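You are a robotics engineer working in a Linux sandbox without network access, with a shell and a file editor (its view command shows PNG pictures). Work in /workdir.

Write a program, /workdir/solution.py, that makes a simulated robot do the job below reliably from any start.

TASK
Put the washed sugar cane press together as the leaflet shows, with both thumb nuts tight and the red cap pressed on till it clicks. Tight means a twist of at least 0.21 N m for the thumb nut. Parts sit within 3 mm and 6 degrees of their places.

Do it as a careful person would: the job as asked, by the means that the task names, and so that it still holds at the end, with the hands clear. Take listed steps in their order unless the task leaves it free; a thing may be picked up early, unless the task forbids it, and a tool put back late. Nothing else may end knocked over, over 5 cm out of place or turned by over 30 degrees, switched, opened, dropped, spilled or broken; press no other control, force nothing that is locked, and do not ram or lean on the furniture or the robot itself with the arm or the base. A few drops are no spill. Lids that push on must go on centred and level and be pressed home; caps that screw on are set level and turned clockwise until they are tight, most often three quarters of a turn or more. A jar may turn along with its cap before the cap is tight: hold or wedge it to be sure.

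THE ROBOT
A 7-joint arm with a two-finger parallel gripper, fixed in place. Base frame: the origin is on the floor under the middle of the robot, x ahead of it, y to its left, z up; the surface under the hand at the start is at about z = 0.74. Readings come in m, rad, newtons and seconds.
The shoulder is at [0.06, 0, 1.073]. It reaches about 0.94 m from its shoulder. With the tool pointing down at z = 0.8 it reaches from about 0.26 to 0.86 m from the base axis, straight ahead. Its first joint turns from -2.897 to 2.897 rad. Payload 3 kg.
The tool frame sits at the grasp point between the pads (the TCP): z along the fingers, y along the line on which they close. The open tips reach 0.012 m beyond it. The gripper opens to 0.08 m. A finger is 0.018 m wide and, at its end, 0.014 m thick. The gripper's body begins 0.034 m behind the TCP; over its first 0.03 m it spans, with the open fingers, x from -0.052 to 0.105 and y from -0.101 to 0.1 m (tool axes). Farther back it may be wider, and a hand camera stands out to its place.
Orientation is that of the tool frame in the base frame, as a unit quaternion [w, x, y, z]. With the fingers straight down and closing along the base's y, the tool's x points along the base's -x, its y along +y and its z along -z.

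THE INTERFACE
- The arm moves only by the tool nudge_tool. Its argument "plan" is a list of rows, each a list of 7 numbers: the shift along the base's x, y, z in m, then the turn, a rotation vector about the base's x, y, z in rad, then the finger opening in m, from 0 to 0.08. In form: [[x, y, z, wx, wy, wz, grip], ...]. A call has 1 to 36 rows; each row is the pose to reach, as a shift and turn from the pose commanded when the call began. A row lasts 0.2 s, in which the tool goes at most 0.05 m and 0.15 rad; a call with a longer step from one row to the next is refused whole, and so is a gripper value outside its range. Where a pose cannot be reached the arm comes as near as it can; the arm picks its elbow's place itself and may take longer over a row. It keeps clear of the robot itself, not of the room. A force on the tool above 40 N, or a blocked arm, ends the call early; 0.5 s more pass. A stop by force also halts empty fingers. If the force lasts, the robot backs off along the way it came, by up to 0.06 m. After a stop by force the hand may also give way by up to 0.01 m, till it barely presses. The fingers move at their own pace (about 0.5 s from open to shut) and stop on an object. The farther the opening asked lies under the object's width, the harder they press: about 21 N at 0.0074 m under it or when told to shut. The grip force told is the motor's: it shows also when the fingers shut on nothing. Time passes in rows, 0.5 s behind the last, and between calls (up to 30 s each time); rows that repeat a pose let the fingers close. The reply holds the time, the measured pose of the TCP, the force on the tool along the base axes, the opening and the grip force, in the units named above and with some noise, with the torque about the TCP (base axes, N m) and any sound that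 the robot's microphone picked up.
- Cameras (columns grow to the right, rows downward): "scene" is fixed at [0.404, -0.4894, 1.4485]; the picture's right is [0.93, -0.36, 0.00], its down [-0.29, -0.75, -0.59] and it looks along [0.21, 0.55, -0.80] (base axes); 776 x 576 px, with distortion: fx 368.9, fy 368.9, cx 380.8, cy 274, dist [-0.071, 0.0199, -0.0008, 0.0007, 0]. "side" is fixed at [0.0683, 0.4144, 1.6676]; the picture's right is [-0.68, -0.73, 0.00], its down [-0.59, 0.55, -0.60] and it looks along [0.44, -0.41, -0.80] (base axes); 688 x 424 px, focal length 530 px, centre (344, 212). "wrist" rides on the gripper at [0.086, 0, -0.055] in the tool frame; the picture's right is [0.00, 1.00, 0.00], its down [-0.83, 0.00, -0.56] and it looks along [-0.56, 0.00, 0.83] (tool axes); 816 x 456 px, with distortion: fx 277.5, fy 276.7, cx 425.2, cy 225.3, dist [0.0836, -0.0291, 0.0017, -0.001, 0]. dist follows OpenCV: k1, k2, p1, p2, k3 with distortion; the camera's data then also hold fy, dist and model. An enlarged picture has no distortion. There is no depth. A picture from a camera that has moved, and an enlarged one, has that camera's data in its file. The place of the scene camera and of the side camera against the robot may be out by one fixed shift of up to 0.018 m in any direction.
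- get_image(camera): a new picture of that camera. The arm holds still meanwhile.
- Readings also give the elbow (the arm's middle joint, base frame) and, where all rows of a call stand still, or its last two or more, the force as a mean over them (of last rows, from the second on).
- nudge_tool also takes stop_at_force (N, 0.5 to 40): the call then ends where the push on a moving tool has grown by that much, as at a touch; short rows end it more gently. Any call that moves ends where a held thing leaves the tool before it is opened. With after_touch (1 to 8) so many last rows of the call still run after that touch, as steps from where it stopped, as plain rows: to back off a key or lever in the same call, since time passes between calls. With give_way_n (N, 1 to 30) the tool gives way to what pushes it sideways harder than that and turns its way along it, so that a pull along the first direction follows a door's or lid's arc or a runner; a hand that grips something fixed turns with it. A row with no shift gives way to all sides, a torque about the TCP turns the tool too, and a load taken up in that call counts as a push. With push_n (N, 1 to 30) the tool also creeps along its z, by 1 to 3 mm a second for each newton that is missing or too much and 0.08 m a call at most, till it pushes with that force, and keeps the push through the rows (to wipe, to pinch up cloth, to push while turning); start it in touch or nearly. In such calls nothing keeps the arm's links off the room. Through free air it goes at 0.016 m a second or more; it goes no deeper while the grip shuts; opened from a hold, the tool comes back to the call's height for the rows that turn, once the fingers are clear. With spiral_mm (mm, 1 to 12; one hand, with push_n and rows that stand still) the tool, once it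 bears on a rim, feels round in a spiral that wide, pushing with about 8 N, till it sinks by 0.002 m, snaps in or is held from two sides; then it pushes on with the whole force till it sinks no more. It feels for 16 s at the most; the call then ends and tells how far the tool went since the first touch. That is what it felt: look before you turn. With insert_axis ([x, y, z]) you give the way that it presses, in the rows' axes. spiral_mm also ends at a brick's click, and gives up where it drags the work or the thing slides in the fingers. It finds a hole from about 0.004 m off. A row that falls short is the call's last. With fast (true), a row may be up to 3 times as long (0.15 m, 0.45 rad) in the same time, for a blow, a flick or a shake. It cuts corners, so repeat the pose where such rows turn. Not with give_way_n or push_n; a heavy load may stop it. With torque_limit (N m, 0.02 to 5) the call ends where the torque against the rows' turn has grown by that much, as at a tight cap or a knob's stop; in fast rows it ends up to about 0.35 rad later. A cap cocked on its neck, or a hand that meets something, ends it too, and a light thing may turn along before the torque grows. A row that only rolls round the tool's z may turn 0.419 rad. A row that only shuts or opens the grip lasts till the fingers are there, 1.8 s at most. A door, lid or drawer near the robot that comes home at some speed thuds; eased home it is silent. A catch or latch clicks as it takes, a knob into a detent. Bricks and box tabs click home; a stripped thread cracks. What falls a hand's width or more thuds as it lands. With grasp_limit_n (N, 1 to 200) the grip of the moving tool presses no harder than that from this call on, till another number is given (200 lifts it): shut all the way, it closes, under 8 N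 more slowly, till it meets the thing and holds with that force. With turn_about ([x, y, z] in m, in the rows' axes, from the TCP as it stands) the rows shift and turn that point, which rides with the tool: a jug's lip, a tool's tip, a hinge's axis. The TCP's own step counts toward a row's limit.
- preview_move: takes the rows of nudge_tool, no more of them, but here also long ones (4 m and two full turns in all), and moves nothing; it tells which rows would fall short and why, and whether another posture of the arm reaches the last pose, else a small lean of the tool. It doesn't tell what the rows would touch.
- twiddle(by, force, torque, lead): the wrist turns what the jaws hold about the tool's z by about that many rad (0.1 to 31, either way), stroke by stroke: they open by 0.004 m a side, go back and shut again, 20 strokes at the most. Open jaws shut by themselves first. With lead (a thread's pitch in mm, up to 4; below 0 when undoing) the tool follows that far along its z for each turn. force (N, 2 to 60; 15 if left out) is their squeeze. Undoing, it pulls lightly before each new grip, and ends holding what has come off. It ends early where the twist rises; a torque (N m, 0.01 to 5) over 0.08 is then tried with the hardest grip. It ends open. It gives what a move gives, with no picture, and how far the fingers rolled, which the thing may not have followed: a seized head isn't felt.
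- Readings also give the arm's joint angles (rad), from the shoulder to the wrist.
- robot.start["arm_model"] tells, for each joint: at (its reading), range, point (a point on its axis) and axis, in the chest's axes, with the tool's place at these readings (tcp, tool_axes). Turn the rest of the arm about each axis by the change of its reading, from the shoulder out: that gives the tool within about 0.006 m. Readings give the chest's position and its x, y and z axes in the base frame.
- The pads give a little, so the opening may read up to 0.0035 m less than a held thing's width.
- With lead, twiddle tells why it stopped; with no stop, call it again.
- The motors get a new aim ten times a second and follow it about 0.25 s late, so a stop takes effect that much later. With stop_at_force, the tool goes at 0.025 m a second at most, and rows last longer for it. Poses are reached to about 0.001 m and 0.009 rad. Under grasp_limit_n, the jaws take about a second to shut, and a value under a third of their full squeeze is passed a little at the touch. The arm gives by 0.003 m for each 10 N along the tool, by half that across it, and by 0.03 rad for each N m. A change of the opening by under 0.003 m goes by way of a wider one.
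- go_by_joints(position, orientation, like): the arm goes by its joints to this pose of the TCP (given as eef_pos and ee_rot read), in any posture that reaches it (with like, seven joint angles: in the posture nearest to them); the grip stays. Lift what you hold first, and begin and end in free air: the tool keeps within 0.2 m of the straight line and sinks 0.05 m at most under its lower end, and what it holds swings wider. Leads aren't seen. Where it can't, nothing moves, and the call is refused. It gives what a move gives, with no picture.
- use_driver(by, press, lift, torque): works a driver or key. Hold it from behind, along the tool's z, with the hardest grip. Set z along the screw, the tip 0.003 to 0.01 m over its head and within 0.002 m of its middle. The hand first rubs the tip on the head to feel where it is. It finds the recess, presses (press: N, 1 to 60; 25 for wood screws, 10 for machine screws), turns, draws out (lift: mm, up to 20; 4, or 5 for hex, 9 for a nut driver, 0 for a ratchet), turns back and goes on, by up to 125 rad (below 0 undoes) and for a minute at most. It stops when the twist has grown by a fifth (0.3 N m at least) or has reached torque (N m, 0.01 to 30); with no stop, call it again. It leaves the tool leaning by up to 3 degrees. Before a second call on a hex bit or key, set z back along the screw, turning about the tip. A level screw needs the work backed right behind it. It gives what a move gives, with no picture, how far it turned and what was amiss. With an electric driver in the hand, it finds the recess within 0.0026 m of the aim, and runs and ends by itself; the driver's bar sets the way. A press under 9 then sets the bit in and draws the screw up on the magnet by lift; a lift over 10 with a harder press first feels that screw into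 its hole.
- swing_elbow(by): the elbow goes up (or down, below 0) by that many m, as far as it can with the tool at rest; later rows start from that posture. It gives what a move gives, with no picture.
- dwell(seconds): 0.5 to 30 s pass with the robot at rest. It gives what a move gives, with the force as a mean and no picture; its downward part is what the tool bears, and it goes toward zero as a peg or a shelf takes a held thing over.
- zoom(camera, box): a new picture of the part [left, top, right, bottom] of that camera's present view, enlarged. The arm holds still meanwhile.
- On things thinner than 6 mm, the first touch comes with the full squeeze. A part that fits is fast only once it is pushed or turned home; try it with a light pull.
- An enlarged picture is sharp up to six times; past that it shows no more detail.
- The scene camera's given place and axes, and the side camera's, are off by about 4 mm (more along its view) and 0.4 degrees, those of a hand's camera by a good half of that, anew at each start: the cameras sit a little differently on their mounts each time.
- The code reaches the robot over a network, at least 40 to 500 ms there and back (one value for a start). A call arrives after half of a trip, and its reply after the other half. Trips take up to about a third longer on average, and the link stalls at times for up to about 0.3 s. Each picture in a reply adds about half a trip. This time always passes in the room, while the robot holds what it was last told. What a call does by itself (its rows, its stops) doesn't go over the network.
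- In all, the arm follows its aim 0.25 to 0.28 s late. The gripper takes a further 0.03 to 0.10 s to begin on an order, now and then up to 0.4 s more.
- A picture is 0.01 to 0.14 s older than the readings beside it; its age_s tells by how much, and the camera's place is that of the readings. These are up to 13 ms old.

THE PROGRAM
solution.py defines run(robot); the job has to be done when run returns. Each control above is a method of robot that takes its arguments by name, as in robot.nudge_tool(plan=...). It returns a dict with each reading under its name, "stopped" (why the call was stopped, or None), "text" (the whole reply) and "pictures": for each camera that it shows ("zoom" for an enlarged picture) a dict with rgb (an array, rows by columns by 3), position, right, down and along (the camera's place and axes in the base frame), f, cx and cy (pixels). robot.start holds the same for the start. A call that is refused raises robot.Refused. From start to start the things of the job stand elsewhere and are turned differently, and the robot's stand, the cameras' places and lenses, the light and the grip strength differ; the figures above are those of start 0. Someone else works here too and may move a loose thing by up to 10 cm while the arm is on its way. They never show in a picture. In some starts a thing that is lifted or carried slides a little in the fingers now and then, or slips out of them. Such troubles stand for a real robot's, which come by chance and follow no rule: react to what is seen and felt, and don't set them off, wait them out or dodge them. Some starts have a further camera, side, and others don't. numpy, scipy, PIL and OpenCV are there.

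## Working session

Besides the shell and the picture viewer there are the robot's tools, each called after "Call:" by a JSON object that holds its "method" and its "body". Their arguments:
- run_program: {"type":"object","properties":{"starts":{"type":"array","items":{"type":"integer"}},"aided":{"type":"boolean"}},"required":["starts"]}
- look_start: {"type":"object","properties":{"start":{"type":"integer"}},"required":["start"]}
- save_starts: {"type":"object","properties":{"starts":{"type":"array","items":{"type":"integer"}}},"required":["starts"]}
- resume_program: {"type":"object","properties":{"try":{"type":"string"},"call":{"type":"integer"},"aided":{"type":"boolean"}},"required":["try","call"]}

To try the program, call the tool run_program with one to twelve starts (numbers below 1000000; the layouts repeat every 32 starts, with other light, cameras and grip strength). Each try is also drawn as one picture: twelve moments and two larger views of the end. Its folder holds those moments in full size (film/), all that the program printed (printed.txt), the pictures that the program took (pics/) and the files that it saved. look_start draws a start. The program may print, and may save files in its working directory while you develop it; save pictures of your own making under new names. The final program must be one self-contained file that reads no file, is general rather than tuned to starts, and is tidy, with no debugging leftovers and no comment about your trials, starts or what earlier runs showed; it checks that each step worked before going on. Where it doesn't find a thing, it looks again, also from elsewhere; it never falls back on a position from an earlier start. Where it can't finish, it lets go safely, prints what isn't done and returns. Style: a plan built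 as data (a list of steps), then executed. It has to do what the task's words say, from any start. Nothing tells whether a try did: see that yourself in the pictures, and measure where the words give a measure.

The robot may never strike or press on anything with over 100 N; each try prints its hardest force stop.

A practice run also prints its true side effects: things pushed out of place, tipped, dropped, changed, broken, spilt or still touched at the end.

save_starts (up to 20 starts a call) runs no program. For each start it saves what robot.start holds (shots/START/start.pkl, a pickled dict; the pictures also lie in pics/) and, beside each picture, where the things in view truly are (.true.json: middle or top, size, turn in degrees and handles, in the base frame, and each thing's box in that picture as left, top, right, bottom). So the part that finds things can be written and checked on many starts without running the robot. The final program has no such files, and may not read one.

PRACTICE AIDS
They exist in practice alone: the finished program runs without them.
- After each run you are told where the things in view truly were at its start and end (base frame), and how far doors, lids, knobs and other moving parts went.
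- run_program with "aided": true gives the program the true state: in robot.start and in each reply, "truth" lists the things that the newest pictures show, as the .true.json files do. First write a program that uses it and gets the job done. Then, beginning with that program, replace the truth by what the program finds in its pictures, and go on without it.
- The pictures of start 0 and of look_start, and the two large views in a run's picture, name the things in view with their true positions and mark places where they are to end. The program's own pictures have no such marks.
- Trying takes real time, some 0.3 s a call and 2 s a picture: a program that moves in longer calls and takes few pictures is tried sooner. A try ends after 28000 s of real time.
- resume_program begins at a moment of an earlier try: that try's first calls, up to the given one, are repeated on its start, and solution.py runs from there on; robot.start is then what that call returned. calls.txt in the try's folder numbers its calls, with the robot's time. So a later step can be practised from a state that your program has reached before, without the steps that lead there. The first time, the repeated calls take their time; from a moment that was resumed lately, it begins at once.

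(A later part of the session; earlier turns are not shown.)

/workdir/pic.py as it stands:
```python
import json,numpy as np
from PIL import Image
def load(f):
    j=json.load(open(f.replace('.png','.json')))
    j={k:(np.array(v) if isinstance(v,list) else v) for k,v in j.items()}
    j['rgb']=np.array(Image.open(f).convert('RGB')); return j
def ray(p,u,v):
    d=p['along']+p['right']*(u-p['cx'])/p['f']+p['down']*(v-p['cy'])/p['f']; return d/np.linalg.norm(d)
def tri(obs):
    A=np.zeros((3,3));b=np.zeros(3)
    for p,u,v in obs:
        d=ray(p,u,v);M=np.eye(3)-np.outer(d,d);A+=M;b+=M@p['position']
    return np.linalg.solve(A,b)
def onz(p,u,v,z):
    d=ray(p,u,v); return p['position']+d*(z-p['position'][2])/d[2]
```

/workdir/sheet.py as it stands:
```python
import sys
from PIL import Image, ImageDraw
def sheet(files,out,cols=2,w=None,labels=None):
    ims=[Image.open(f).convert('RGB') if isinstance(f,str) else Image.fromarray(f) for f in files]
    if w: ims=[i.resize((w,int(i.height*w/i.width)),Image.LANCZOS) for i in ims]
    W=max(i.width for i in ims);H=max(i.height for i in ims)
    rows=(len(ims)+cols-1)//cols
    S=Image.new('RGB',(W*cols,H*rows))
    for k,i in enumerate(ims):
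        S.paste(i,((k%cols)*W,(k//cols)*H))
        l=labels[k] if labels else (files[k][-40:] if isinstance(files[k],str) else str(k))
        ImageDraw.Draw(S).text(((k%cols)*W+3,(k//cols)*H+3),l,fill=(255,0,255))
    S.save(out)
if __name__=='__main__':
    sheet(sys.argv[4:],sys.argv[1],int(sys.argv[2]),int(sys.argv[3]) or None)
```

View /workdir/tmp/a.png

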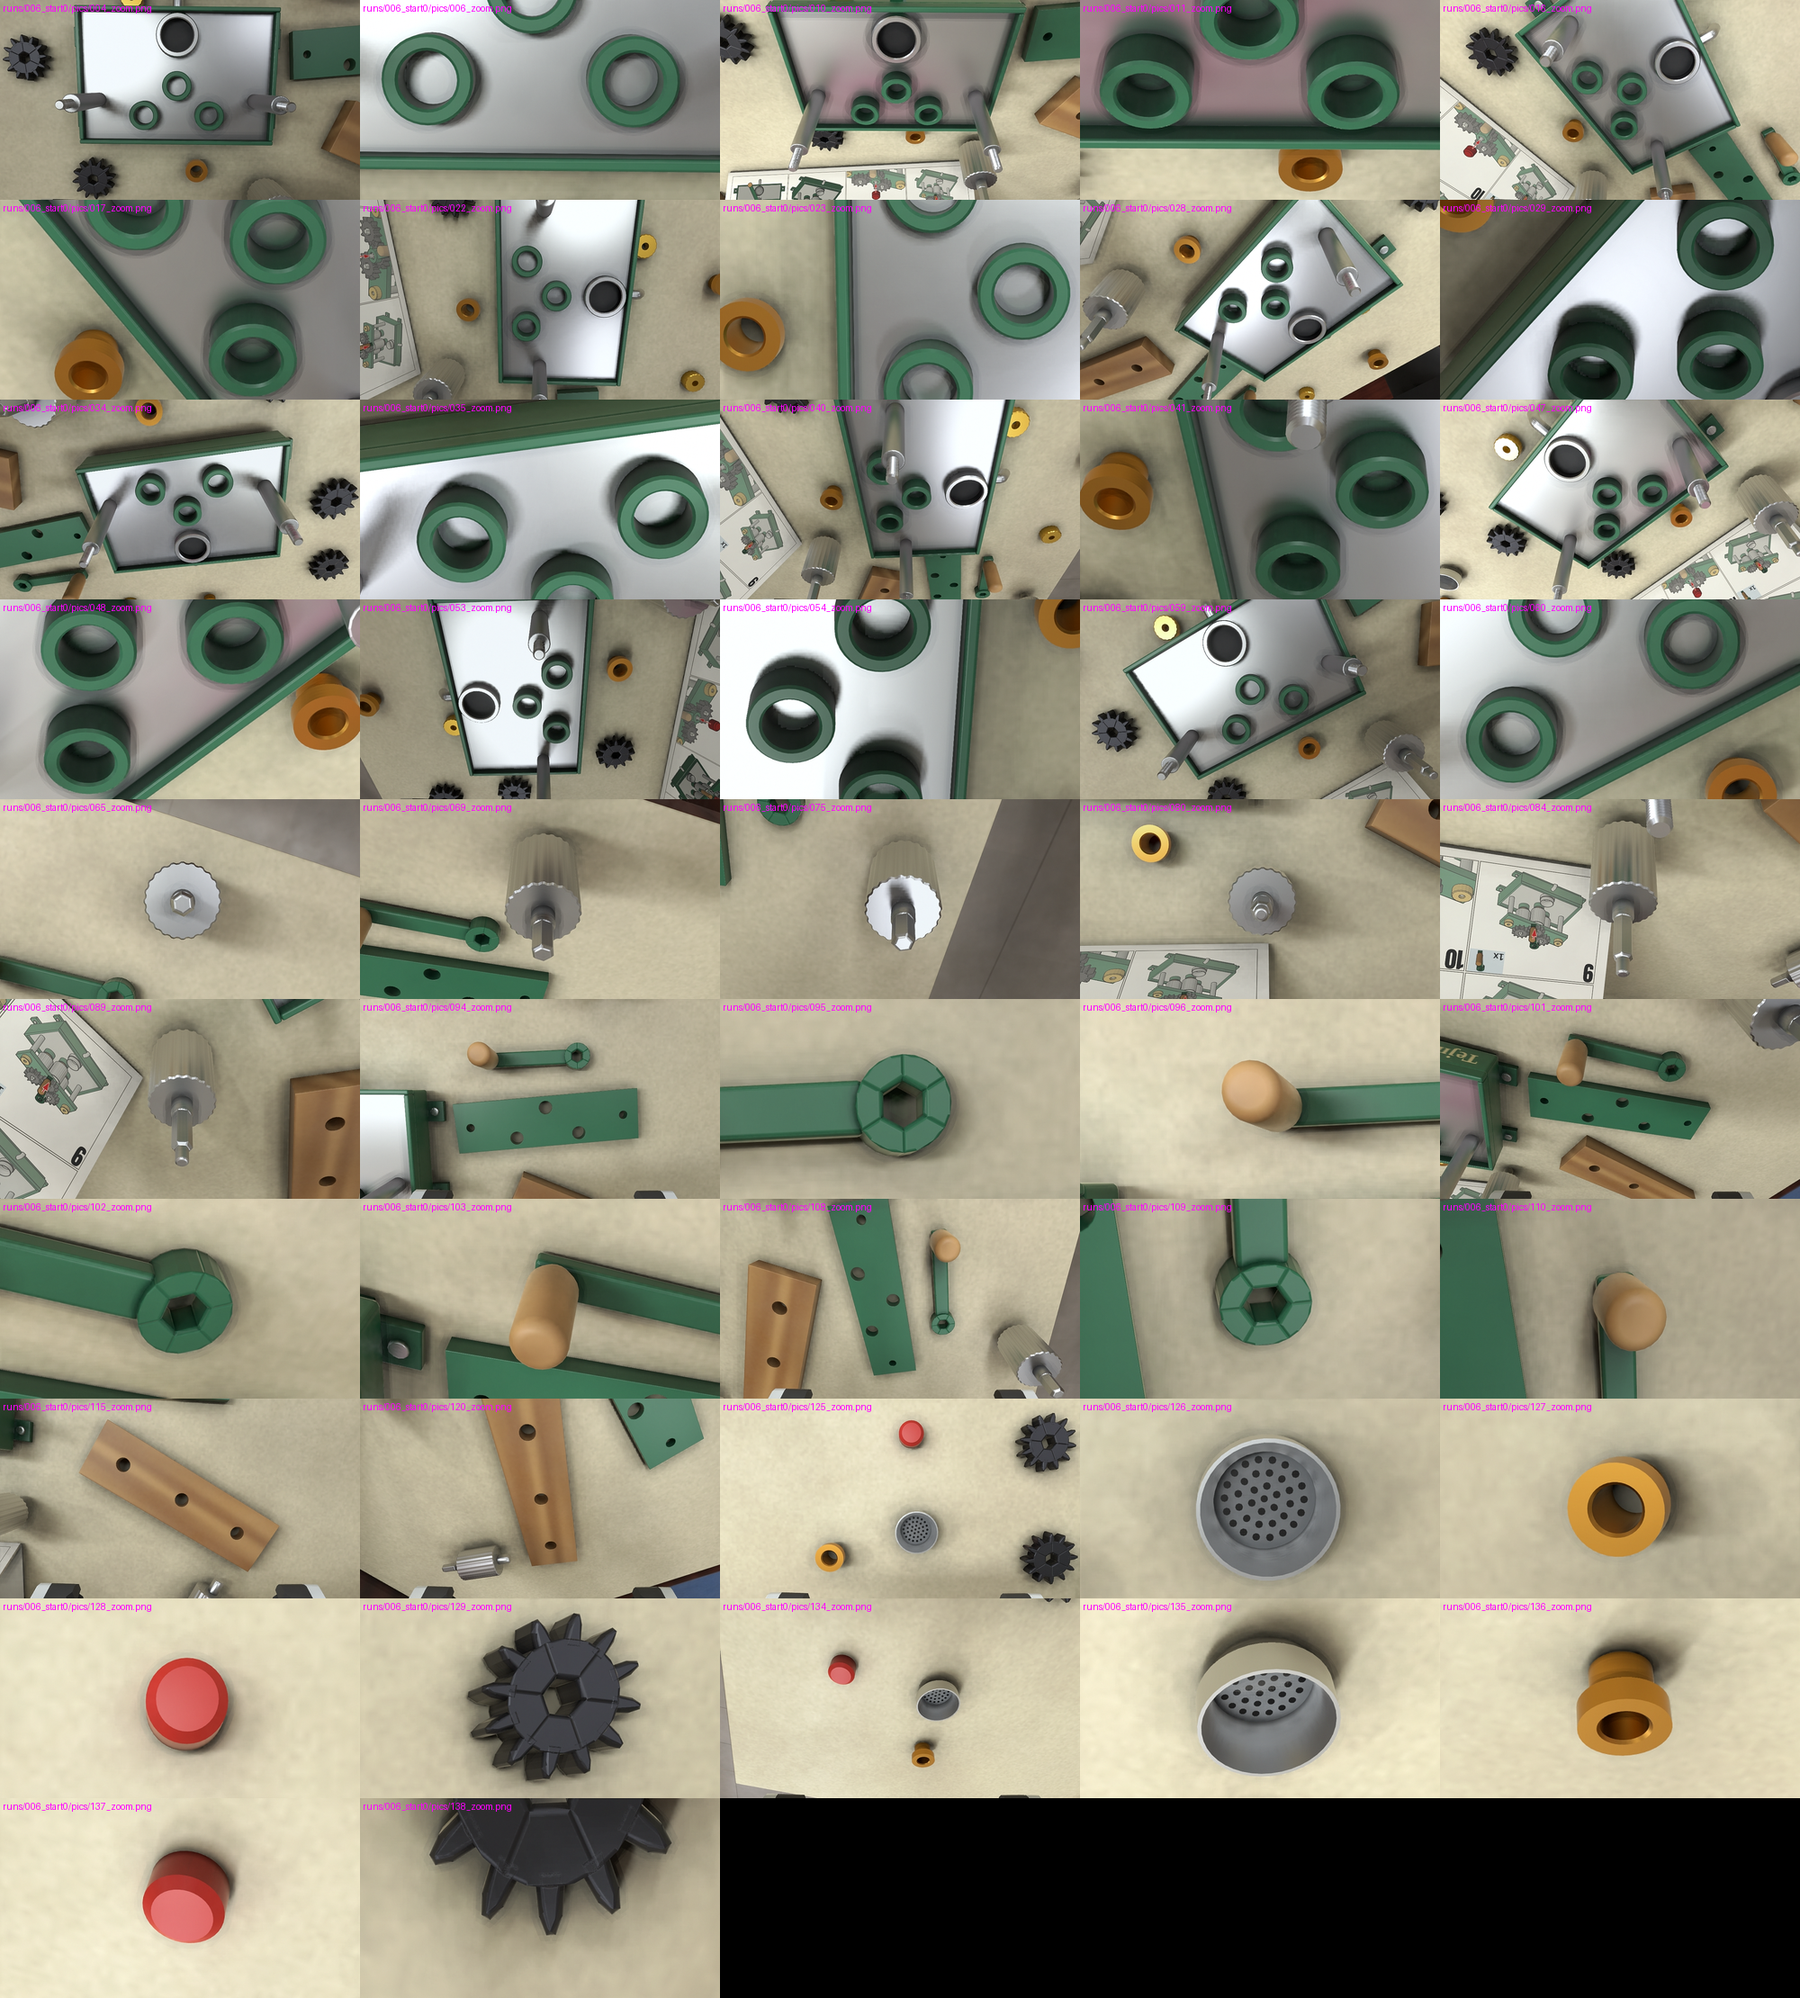

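```bash
cd /workdir; cat > fitlib.py <<'E'
import numpy as np, cv2
from scipy.spatial.transform import Rotation as Rot
from pic import load
def rv(v): return Rot.from_rotvec(np.asarray(v,float)).as_matrix()
def Rz(a): return rv([0,0,a])
class View:
    def __init__(s,p,sig=0.8):
        s.rgb=p['rgb']; s.pos=np.array(p['position'],float)
        R=np.array([p['right'],p['down'],p['along']]).T
        U,_,Vt=np.linalg.svd(R); s.R=U@Vt
        s.f=p['f'];s.cx=p['cx'];s.cy=p['cy']
        im=cv2.GaussianBlur(s.rgb.astype(np.float32),(0,0),sig)
        s.gx=cv2.Sobel(im,cv2.CV_32F,1,0)/8; s.gy=cv2.Sobel(im,cv2.CV_32F,0,1)/8
        s.off=-0.5
    def cam(s,fix): return s.pos+s.R@fix[:3], s.R@rv(fix[3:6])
    def project(s,P,fix):
        c,R=s.cam(fix); q=(P-c)@R
        return np.stack([s.cx+s.off+s.f*q[:,0]/q[:,2],s.cy+s.off+s.f*q[:,1]/q[:,2]],1)
    def hits(s,P,T,fix,reach):
        uv=s.project(P,fix); t=s.project(P+1e-4*T,fix)-uv
        t/=np.linalg.norm(t,axis=1,keepdims=True)+1e-12; n=np.stack([t[:,1],-t[:,0]],1)
        k=np.arange(-np.ceil(reach*2)-1,np.ceil(reach*2)+2)*0.5
        X=(uv[:,0,None]+k*n[:,0,None]).astype(np.float32);Y=(uv[:,1,None]+k*n[:,1,None]).astype(np.float32)
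        g=cv2.remap(s.gx,X,Y,cv2.INTER_CUBIC)*n[:,0,None,None]+cv2.remap(s.gy,X,Y,cv2.INTER_CUBIC)*n[:,1,None,None]
        g=np.linalg.norm(g,axis=2)
        m=g[:,1:-1]; pk=(m>=g[:,:-2])&(m>g[:,2:])&(m>3)
        sc=np.where(pk,np.sqrt(m)*np.exp(-0.5*(k[1:-1]/(0.7*reach))**2),0)
        i=sc.argmax(1); r=np.arange(len(P)); a,b,c=g[r,i],g[r,i+1],g[r,i+2]
        d=k[i+1]+0.25*(a-c)/np.minimum(a-2*b+c,-1e-6)
        H,W=s.rgb.shape[:2]
        ok=(sc.max(1)>0)&(uv[:,0]>reach+2)&(uv[:,0]<W-reach-3)&(uv[:,1]>reach+2)&(uv[:,1]<H-reach-3)
        return uv+d[:,None]*n,n,ok
def circle(c,r,n=60):
    a=np.linspace(0,2*np.pi,n,endpoint=False)
    return np.array(c)+r*np.stack([np.cos(a),np.sin(a),0*a],1),np.stack([-np.sin(a),np.cos(a),0*a],1)
def line(a,b,n=20):
    a=np.array(a,float);b=np.array(b,float);t=(np.arange(n)+.5)/n
    return a+t[:,None]*(b-a),np.tile((b-a)/np.linalg.norm(b-a),(n,1))
def cat(L): return np.concatenate([l[0] for l in L]),np.concatenate([l[1] for l in L])
def fit(views,model,x,free,reaches,fixof,mm=True,verbose=True):
    """model(x,view)->(P,T); x dict; reaches in m"""
    x=dict(x)
    for reach in reaches:
        H=[]
        for v in views:
            P,T=model(x,v); fx=fixof(x); c,R=v.cam(fx)
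            rp=max(1.2,reach*v.f/np.median((P-c)@R[:,2]))
            H.append((*v.hits(P,T,fx,rp),rp))
        def res(x):
            return [(((v.project(model(x,v)[0],fixof(x))-h[0])*h[1]).sum(1)/h[3])[h[2]] for v,h in zip(views,H)]
        r0=np.concatenate(res(x))
        J=np.stack([(np.concatenate(res({**x,k:x[k]+1e-5}))-r0)/1e-5 for k in free],1)
        d=np.zeros(len(free))
        for it in range(8):
            r=r0+J@d; w=1/(1+(r/0.25)**2)
            d=-np.linalg.solve(J.T@(J*w[:,None])+1e-3*np.eye(len(free)),J.T@(w*r0))
        for k,dd in zip(free,d): x[k]+=dd
    if verbose:
        print('median px',[round(float(np.median(abs(r))*h[3]),2) for r,h in zip(res(x),H)],'ok',[round(h[2].mean(),2) for h in H])
    return x
def draw(v,P,fix,scale=1,crop=None):
    im=cv2.resize(v.rgb,None,fx=scale,fy=scale,interpolation=cv2.INTER_CUBIC)
    uv=(v.project(P,fix)+0.5)*scale-0.5
    for u in uv:
        if np.isfinite(u).all() and abs(u).max()<1e4: cv2.circle(im,(int(u[0]*16),int(u[1]*16)),10,(255,0,255),-1,cv2.LINE_AA,4)
    if crop is not None:
        lo=np.maximum(uv.min(0)-crop,0).astype(int);hi=(uv.max(0)+crop).astype(int); im=im[lo[1]:hi[1],lo[0]:hi[0]]
    return im
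E
cat > m1.py <<'E'
from fitlib import *
import glob,pickle
from sheet import sheet
F=sorted(glob.glob('runs/006_start0/pics/*zoom.png'))[:20]
V=[View(load(f)) for f in F]
x=dict(x=0.61,y=-0.0177,yaw=0.,ro=0.0155,ri=0.0102,zs=0.793,sy=0.035,sx=0.016,sf=-0.016,dx=-0.069,dr=0.0185,dro=0.0225,dz=0.787,f0=0,f1=0,f2=0,f3=0,f4=0,f5=0,
  xa=-0.0985,xb=0.0485,yy=0.109,zr=0.786)
fixof=lambda x:np.array([x['f%d'%i] for i in range(6)])
def model(x,v):
    L=[]
    for c in [(x['sf'],0),(x['sx'],x['sy']),(x['sx'],-x['sy'])]:
        L+=[circle([*c,x['zs']],x['ro']),circle([*c,x['zs']],x['ri'])]
    L+=[circle([x['dx'],0,x['dz']],x['dr']),circle([x['dx'],0,x['dz']],x['dro'])]
    P,T=cat(L); R=Rz(x['yaw']); return P@R.T+[x['x'],x['y'],0],T@R.T
cam=['f%d'%i for i in range(6)]
x=fit(V[::2],model,x,['x','y','yaw','zs','dz','f0','f1','f2'],[0.004,0.004,0.003,0.003],fixof)
x=fit(V,model,x,['x','y','yaw','zs','dz','ro','ri','sy','sx','dx','dr','dro']+cam,[0.002,0.002,0.0015,0.0015,0.001,0.001,0.0007,0.0007,0.0005,0.0005],fixof)
print({k:round(float(v),5) for k,v in x.items()})
pickle.dump(x,open('tmp/x.pkl','wb'))
sheet([draw(V[i],model(x,V[i])[0],fixof(x)) for i in [1,2,7,8]],'tmp/a.png',2)
E
python3 m1.py
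```

```text
median px [0.88, 0.46, 0.65, 1.08, 0.81, 0.86, 0.82, 0.75, 1.15, 0.83] ok [np.float64(1.0), np.float64(1.0), np.float64(1.0), np.float64(1.0), np.float64(1.0), np.float64(1.0), np.float64(1.0), np.float64(1.0), np.float64(1.0), np.float64(1.0)]
median px [0.67, 1.62, 0.42, 0.93, 0.22, 0.53, 0.39, 0.37, 0.26, 0.24, 0.17, 0.26, 0.34, 0.42, 0.24, 0.85, 0.23, 0.23, 0.53, 0.6] ok [np.float64(0.91), np.float64(0.59), np.float64(0.99), np.float64(0.68), np.float64(0.98), np.float64(0.61), np.float64(0.87), np.float64(0.47), np.float64(0.95), np.float64(0.67), np.float64(0.95), np.float64(0.59), np.float64(0.91), np.float64(0.59), np.float64(0.97), np.float64(0.74), np.float64(0.71), np.float64(0.54), np.float64(0.84), np.float64(0.63)]
{'x': 0.60905, 'y': -0.01925, 'yaw': 0.0203, 'ro': 0.01665, 'ri': 0.0107, 'zs': 0.79526, 'sy': 0.03757, 'sx': 0.01784, 'sf': -0.016, 'dx': -0.07245, 'dr': 0.01847, 'dro': 0.02361, 'dz': 0.78951, 'f0': -0.00493, 'f1': 0.00175, 'f2': -0.01578, 'f3': 0.00396, 'f4': 0.01404, 'f5': -0.02101, 'xa': -0.0985, 'xb': 0.0485, 'yy': 0.109, 'zr': 0.786}
```

View /workdir/tmp/a.png

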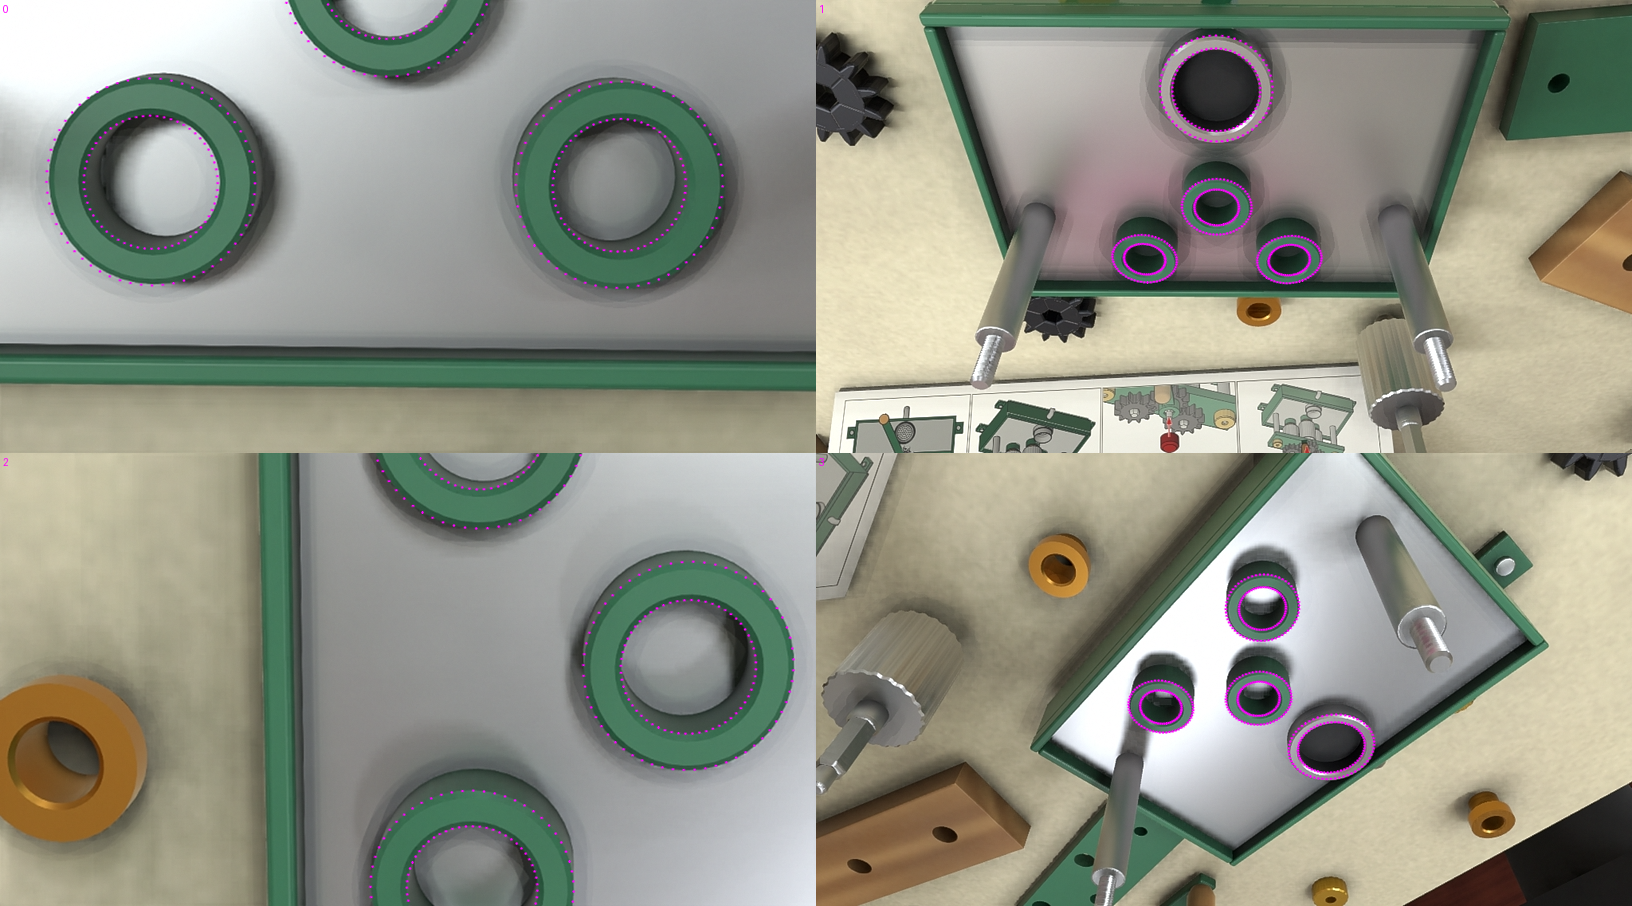

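```bash
cd /workdir; cat > m1.py <<'E'
from fitlib import *
import glob,pickle
from sheet import sheet
F=sorted(glob.glob('runs/006_start0/pics/*zoom.png'))
V=[View(load(f)) for f in F[:20]]+[View(load(f'runs/004_start0/pics/0{k}_zoom.png')) for k in (14,20,26,33)]
for v in V: v.kind='base'
W=[View(load(f'runs/006_start0/pics/{k}_zoom.png')) for k in ('094','101','108')]+[View(load('runs/004_start0/pics/051_zoom.png'))]
for v in W: v.kind='plate'
x=dict(x=0.61,y=-0.0177,yaw=0.,ro=0.015,ri=0.0113,ro2=0.016,ri2=0.0103,ch=0.001,zs=0.794,sy=0.0355,sx=0.017,sf=-0.016,dx=-0.069,dr=0.0185,dro=0.0215,dz=0.788,f0=0,f1=0,f2=0,f3=0,f4=0,f5=0,
  px=0.546,py=0.226,pyaw=np.radians(5),pz=0.752,hy=0.087,hx=0.,r1=0.0048,r2=0.0075,a=-0.016,b=0.016,c=0.035)
fixof=lambda x:np.array([x['f%d'%i] for i in range(6)])
def half(c,r,v,x,sign):
    P,T=circle(c,r)
    return P,T
def model(x,v):
    L=[]
    if v.kind=='base':
        for c in [(x['sf'],0),(x['sx'],x['sy']),(x['sx'],-x['sy'])]:
            L+=[circle([*c,x['zs']],x['ro']),circle([*c,x['zs']],x['ri'])]
        L+=[circle([x['dx'],0,x['dz']],x['dr']),circle([x['dx'],0,x['dz']],x['dro'])]
        P,T=cat(L); R=Rz(x['yaw']); return P@R.T+[x['x'],x['y'],0],T@R.T
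    z=x['pz'];q=[(-.029,-.105,z),(.029,-.105,z),(.029,.105,z),(-.029,.105,z)]
    L=[line(q[i],q[(i+1)%4],60) for i in range(4)]
    L+=[circle([x['hx'],s*x['hy'],z],x['r1'],30) for s in(1,-1)]+[circle([x['b'],s*x['c'],z],x['r2'],40) for s in(1,-1)]+[circle([x['a'],0,z],x['r2'],40)]
    P,T=cat(L); R=Rz(x['pyaw']); return P@R.T+[x['px'],x['py'],0],T@R.T
cam=['f%d'%i for i in range(6)]
x=fit(V[:20:2]+W,model,x,['x','y','yaw','zs','dz','f0','f1','px','py','pyaw'],[0.004,0.004,0.003,0.003],fixof,verbose=False)
pl=['px','py','pyaw','hy','hx','r1','r2','a','b','c']
x=fit(V+W,model,x,['x','y','yaw','zs','dz','sy','sx','dx']+pl+cam,[0.002,0.002,0.0015,0.0015,0.001,0.001],fixof,verbose=False)
x=fit(V+W,model,x,['x','y','yaw','zs','dz','ro','ri','sy','sx','dx','dr','dro']+pl+cam,[0.0007,0.0007,0.0005,0.0005,0.0005,0.0004,0.0004],fixof)
print({k:round(float(v),5) for k,v in x.items()})
pickle.dump(x,open('tmp/x.pkl','wb'))
sheet([draw(v,model(x,v)[0],fixof(x)) for v in [V[1],V[7],V[11],W[0]]],'tmp/a.png',2)
E
sed -i "s/\[round(h\[2\].mean(),2) for h in H\]/round(float(np.mean([h[2].mean() for h in H])),2)/" fitlib.py; python3 m1.py
```

```text
median px [0.37, 1.05, 0.45, 1.2, 0.22, 1.18, 0.29, 0.45, 0.27, 0.39, 0.26, 0.39, 0.25, 0.91, 0.19, 0.96, 0.25, 0.62, 0.33, 0.47, 0.32, 0.2, 0.25, 0.36, 0.18, 0.65, 0.21, 0.18] ok 0.79
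{'x': 0.60967, 'y': -0.01897, 'yaw': -0.00039, 'ro': 0.01499, 'ri': 0.0112, 'ro2': 0.016, 'ri2': 0.0103, 'ch': 0.001, 'zs': 0.7963, 'sy': 0.03601, 'sx': 0.01642, 'sf': -0.016, 'dx': -0.06998, 'dr': 0.01831, 'dro': 0.02192, 'dz': 0.79119, 'f0': -0.00106, 'f1': 0.00092, 'f2': -0.00332, 'f3': 0.00566, 'f4': -0.00032, 'f5': -0.00501, 'px': 0.54505, 'py': 0.22715, 'pyaw': 0.09239, 'pz': 0.752, 'hy': 0.08792, 'hx': 0.00018, 'r1': 0.00472, 'r2': 0.00763, 'a': -0.0158, 'b': 0.01659, 'c': 0.03601}
```

View /workdir/tmp/a.png

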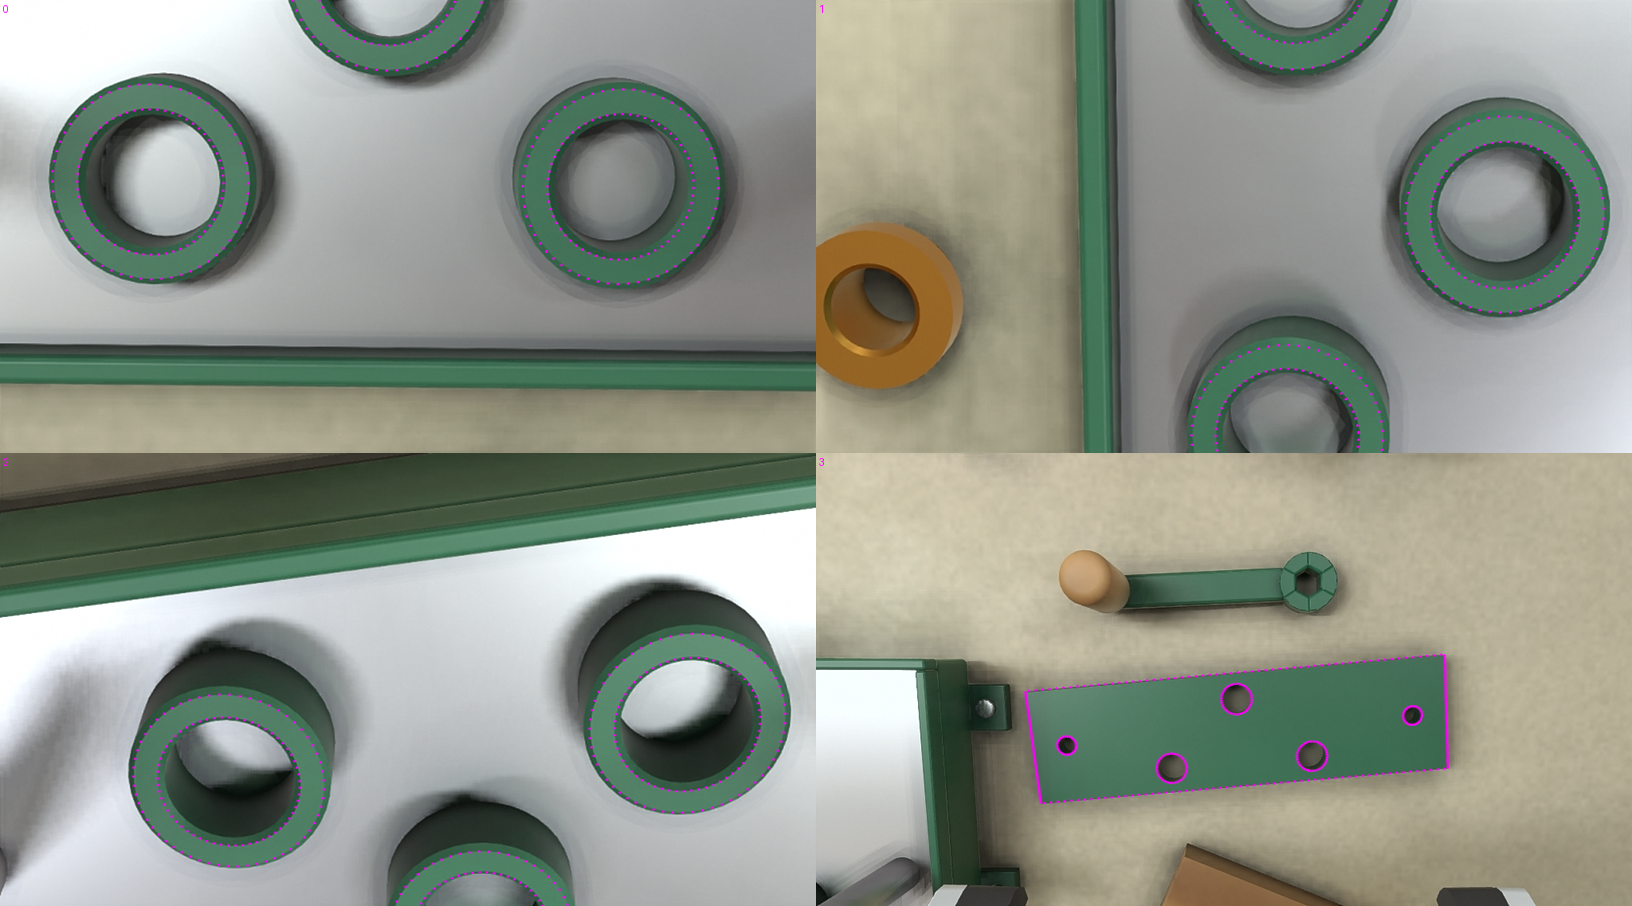

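```bash
cd /workdir; cat > m2.py <<'E'
from fitlib import *
import glob,pickle
from sheet import sheet
x0=pickle.load(open('tmp/x.pkl','rb')); FIX=np.array([x0['f%d'%i] for i in range(6)])
def L6(k): return View(load(f'runs/006_start0/pics/{k:03d}_zoom.png'))
def L4(k): return View(load(f'runs/004_start0/pics/{k:03d}_zoom.png'))
def rect(v,o,ex,ey,xr,yr,s=8):
    xs=np.arange(xr[0]*s,xr[1]*s)/s;ys=np.arange(yr[1]*s,yr[0]*s,-1)/s
    X,Y=np.meshgrid(xs,ys);P=np.array(o)+1e-3*(X.reshape(-1,1)*ex+Y.reshape(-1,1)*ey)
    uv=v.project(P,FIX).reshape(*X.shape,2).astype(np.float32)
    im=cv2.remap(v.rgb,uv[...,0],uv[...,1],cv2.INTER_CUBIC); g=im.copy()
    for a in range(int(np.ceil(xr[0]/5))*5,xr[1],5):
        u=int((a-xr[0])*s); cv2.line(g,(u,0),(u,9999),(0,0,255),1)
        if a%10==0: cv2.putText(im,str(a),(u+1,im.shape[0]-4),0,0.4,(255,0,0))
    for a in range(int(np.ceil(yr[0]/5))*5,yr[1],5):
        u=int((yr[1]-a)*s); cv2.line(g,(0,u),(9999,u),(0,0,255),1)
        if a%10==0: cv2.putText(im,str(a),(0,u-2),0,0.4,(255,0,0))
    return cv2.addWeighted(im,0.75,g,0.25,0)
def side(v,c,xr,yr,s=8):
    d=np.array([*c,0])-v.pos*[1,1,0]; d/=np.linalg.norm(d)
    return rect(v,[*c,0.74],np.array([d[1],-d[0],0]),np.array([0,0,1.]),xr,yr,s)
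def circfit(V,c,circs,free=('x','y')):
    x=dict(x=c[0],y=c[1]); 
    for i,(r,z) in enumerate(circs): x[f'r{i}']=r; x[f'z{i}']=z
    m=lambda x,v:cat([circle([x['x'],x['y'],0.74+x[f'z{i}']],x[f'r{i}']) for i in range(len(circs))])
    x=fit(V,m,x,['x','y'],[0.003,0.002,0.002],lambda x:FIX,verbose=False)
    x=fit(V,m,x,list(free),[0.0015,0.001,0.001,0.0007,0.0005,0.0005],lambda x:FIX)
    print({k:round(float(v),5) for k,v in x.items()}); return np.array([x['x'],x['y']])
if __name__=='__main__':
    A=('x','y','r0','z0'); B=A+('r1','z1')
    cb=circfit([L6(127),L6(136),L4(69)],(0.558,-0.432),[(0.014,0.022),(0.0082,0.022)],B)
    cs=circfit([L6(126),L6(135),L4(63)],(0.532,-0.346),[(0.021,0.022),(0.02,0.022)],B)
    cc=circfit([L6(128),L6(137),L4(74)],(0.437,-0.351),[(0.0092,0.016)],A)
    cr=circfit([L6(65),L6(69),L6(75)],(0.385,0.284),[(0.022,0.074)],A)
    cl=circfit([L6(80),L6(84),L6(89),L4(45)],(0.731,0.094),[(0.022,0.074)],A)
    a=np.radians(70)
    ims=[side(L6(69),cr,(-28,28),(-5,130),6),side(L6(84),cl,(-28,28),(-5,130),6),side(L6(89),cl,(-28,28),(-5,130),6),side(L6(10),(0.6097,0.069),(-20,20),(30,165),6),
      rect(L4(39),[0.832,0.341,0.762],np.array([np.cos(a),np.sin(a),0]),np.array([np.sin(a),-np.cos(a),0]),(-28,28),(-67,68),6)]
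    from PIL import Image
    Image.fromarray(np.hstack(ims)).save('tmp/a.png')
    ims=[side(L6(136),cb,(-18,18),(-12,38),10),side(L6(135),cs,(-24,24),(-12,38),10),side(L6(137),cc,(-16,16),(-12,38),10),
      rect(L4(57),[0.446,-0.219,0.754],np.array([1.,0,0]),np.array([0,1.,0]),(-30,30),(-20,30),10)]
    Image.fromarray(np.hstack(ims)).save('tmp/b.png')
E
python3 m2.py
```

```text
median px [0.34, 0.82, 2.15] ok 0.85
{'x': 0.55741, 'y': -0.43031, 'r0': 0.01397, 'z0': 0.02173, 'r1': 0.00826, 'z1': 0.02178}
median px [0.86, 0.53, 0.48] ok 1.0
{'x': 0.53178, 'y': -0.34433, 'r0': 0.02085, 'z0': 0.02253, 'r1': 0.01964, 'z1': 0.02254}
median px [0.13, 0.35, 1.68] ok 0.99
{'x': 0.43715, 'y': -0.34968, 'r0': 0.00898, 'z0': 0.01657}
median px [1.02, 0.64, 0.77] ok 0.91
{'x': 0.38436, 'y': 0.28489, 'r0': 0.02174, 'z0': 0.07343}
median px [0.62, 0.73, 0.7, 0.51] ok 0.88
{'x': 0.73082, 'y': 0.09453, 'r0': 0.02202, 'z0': 0.07352}
```

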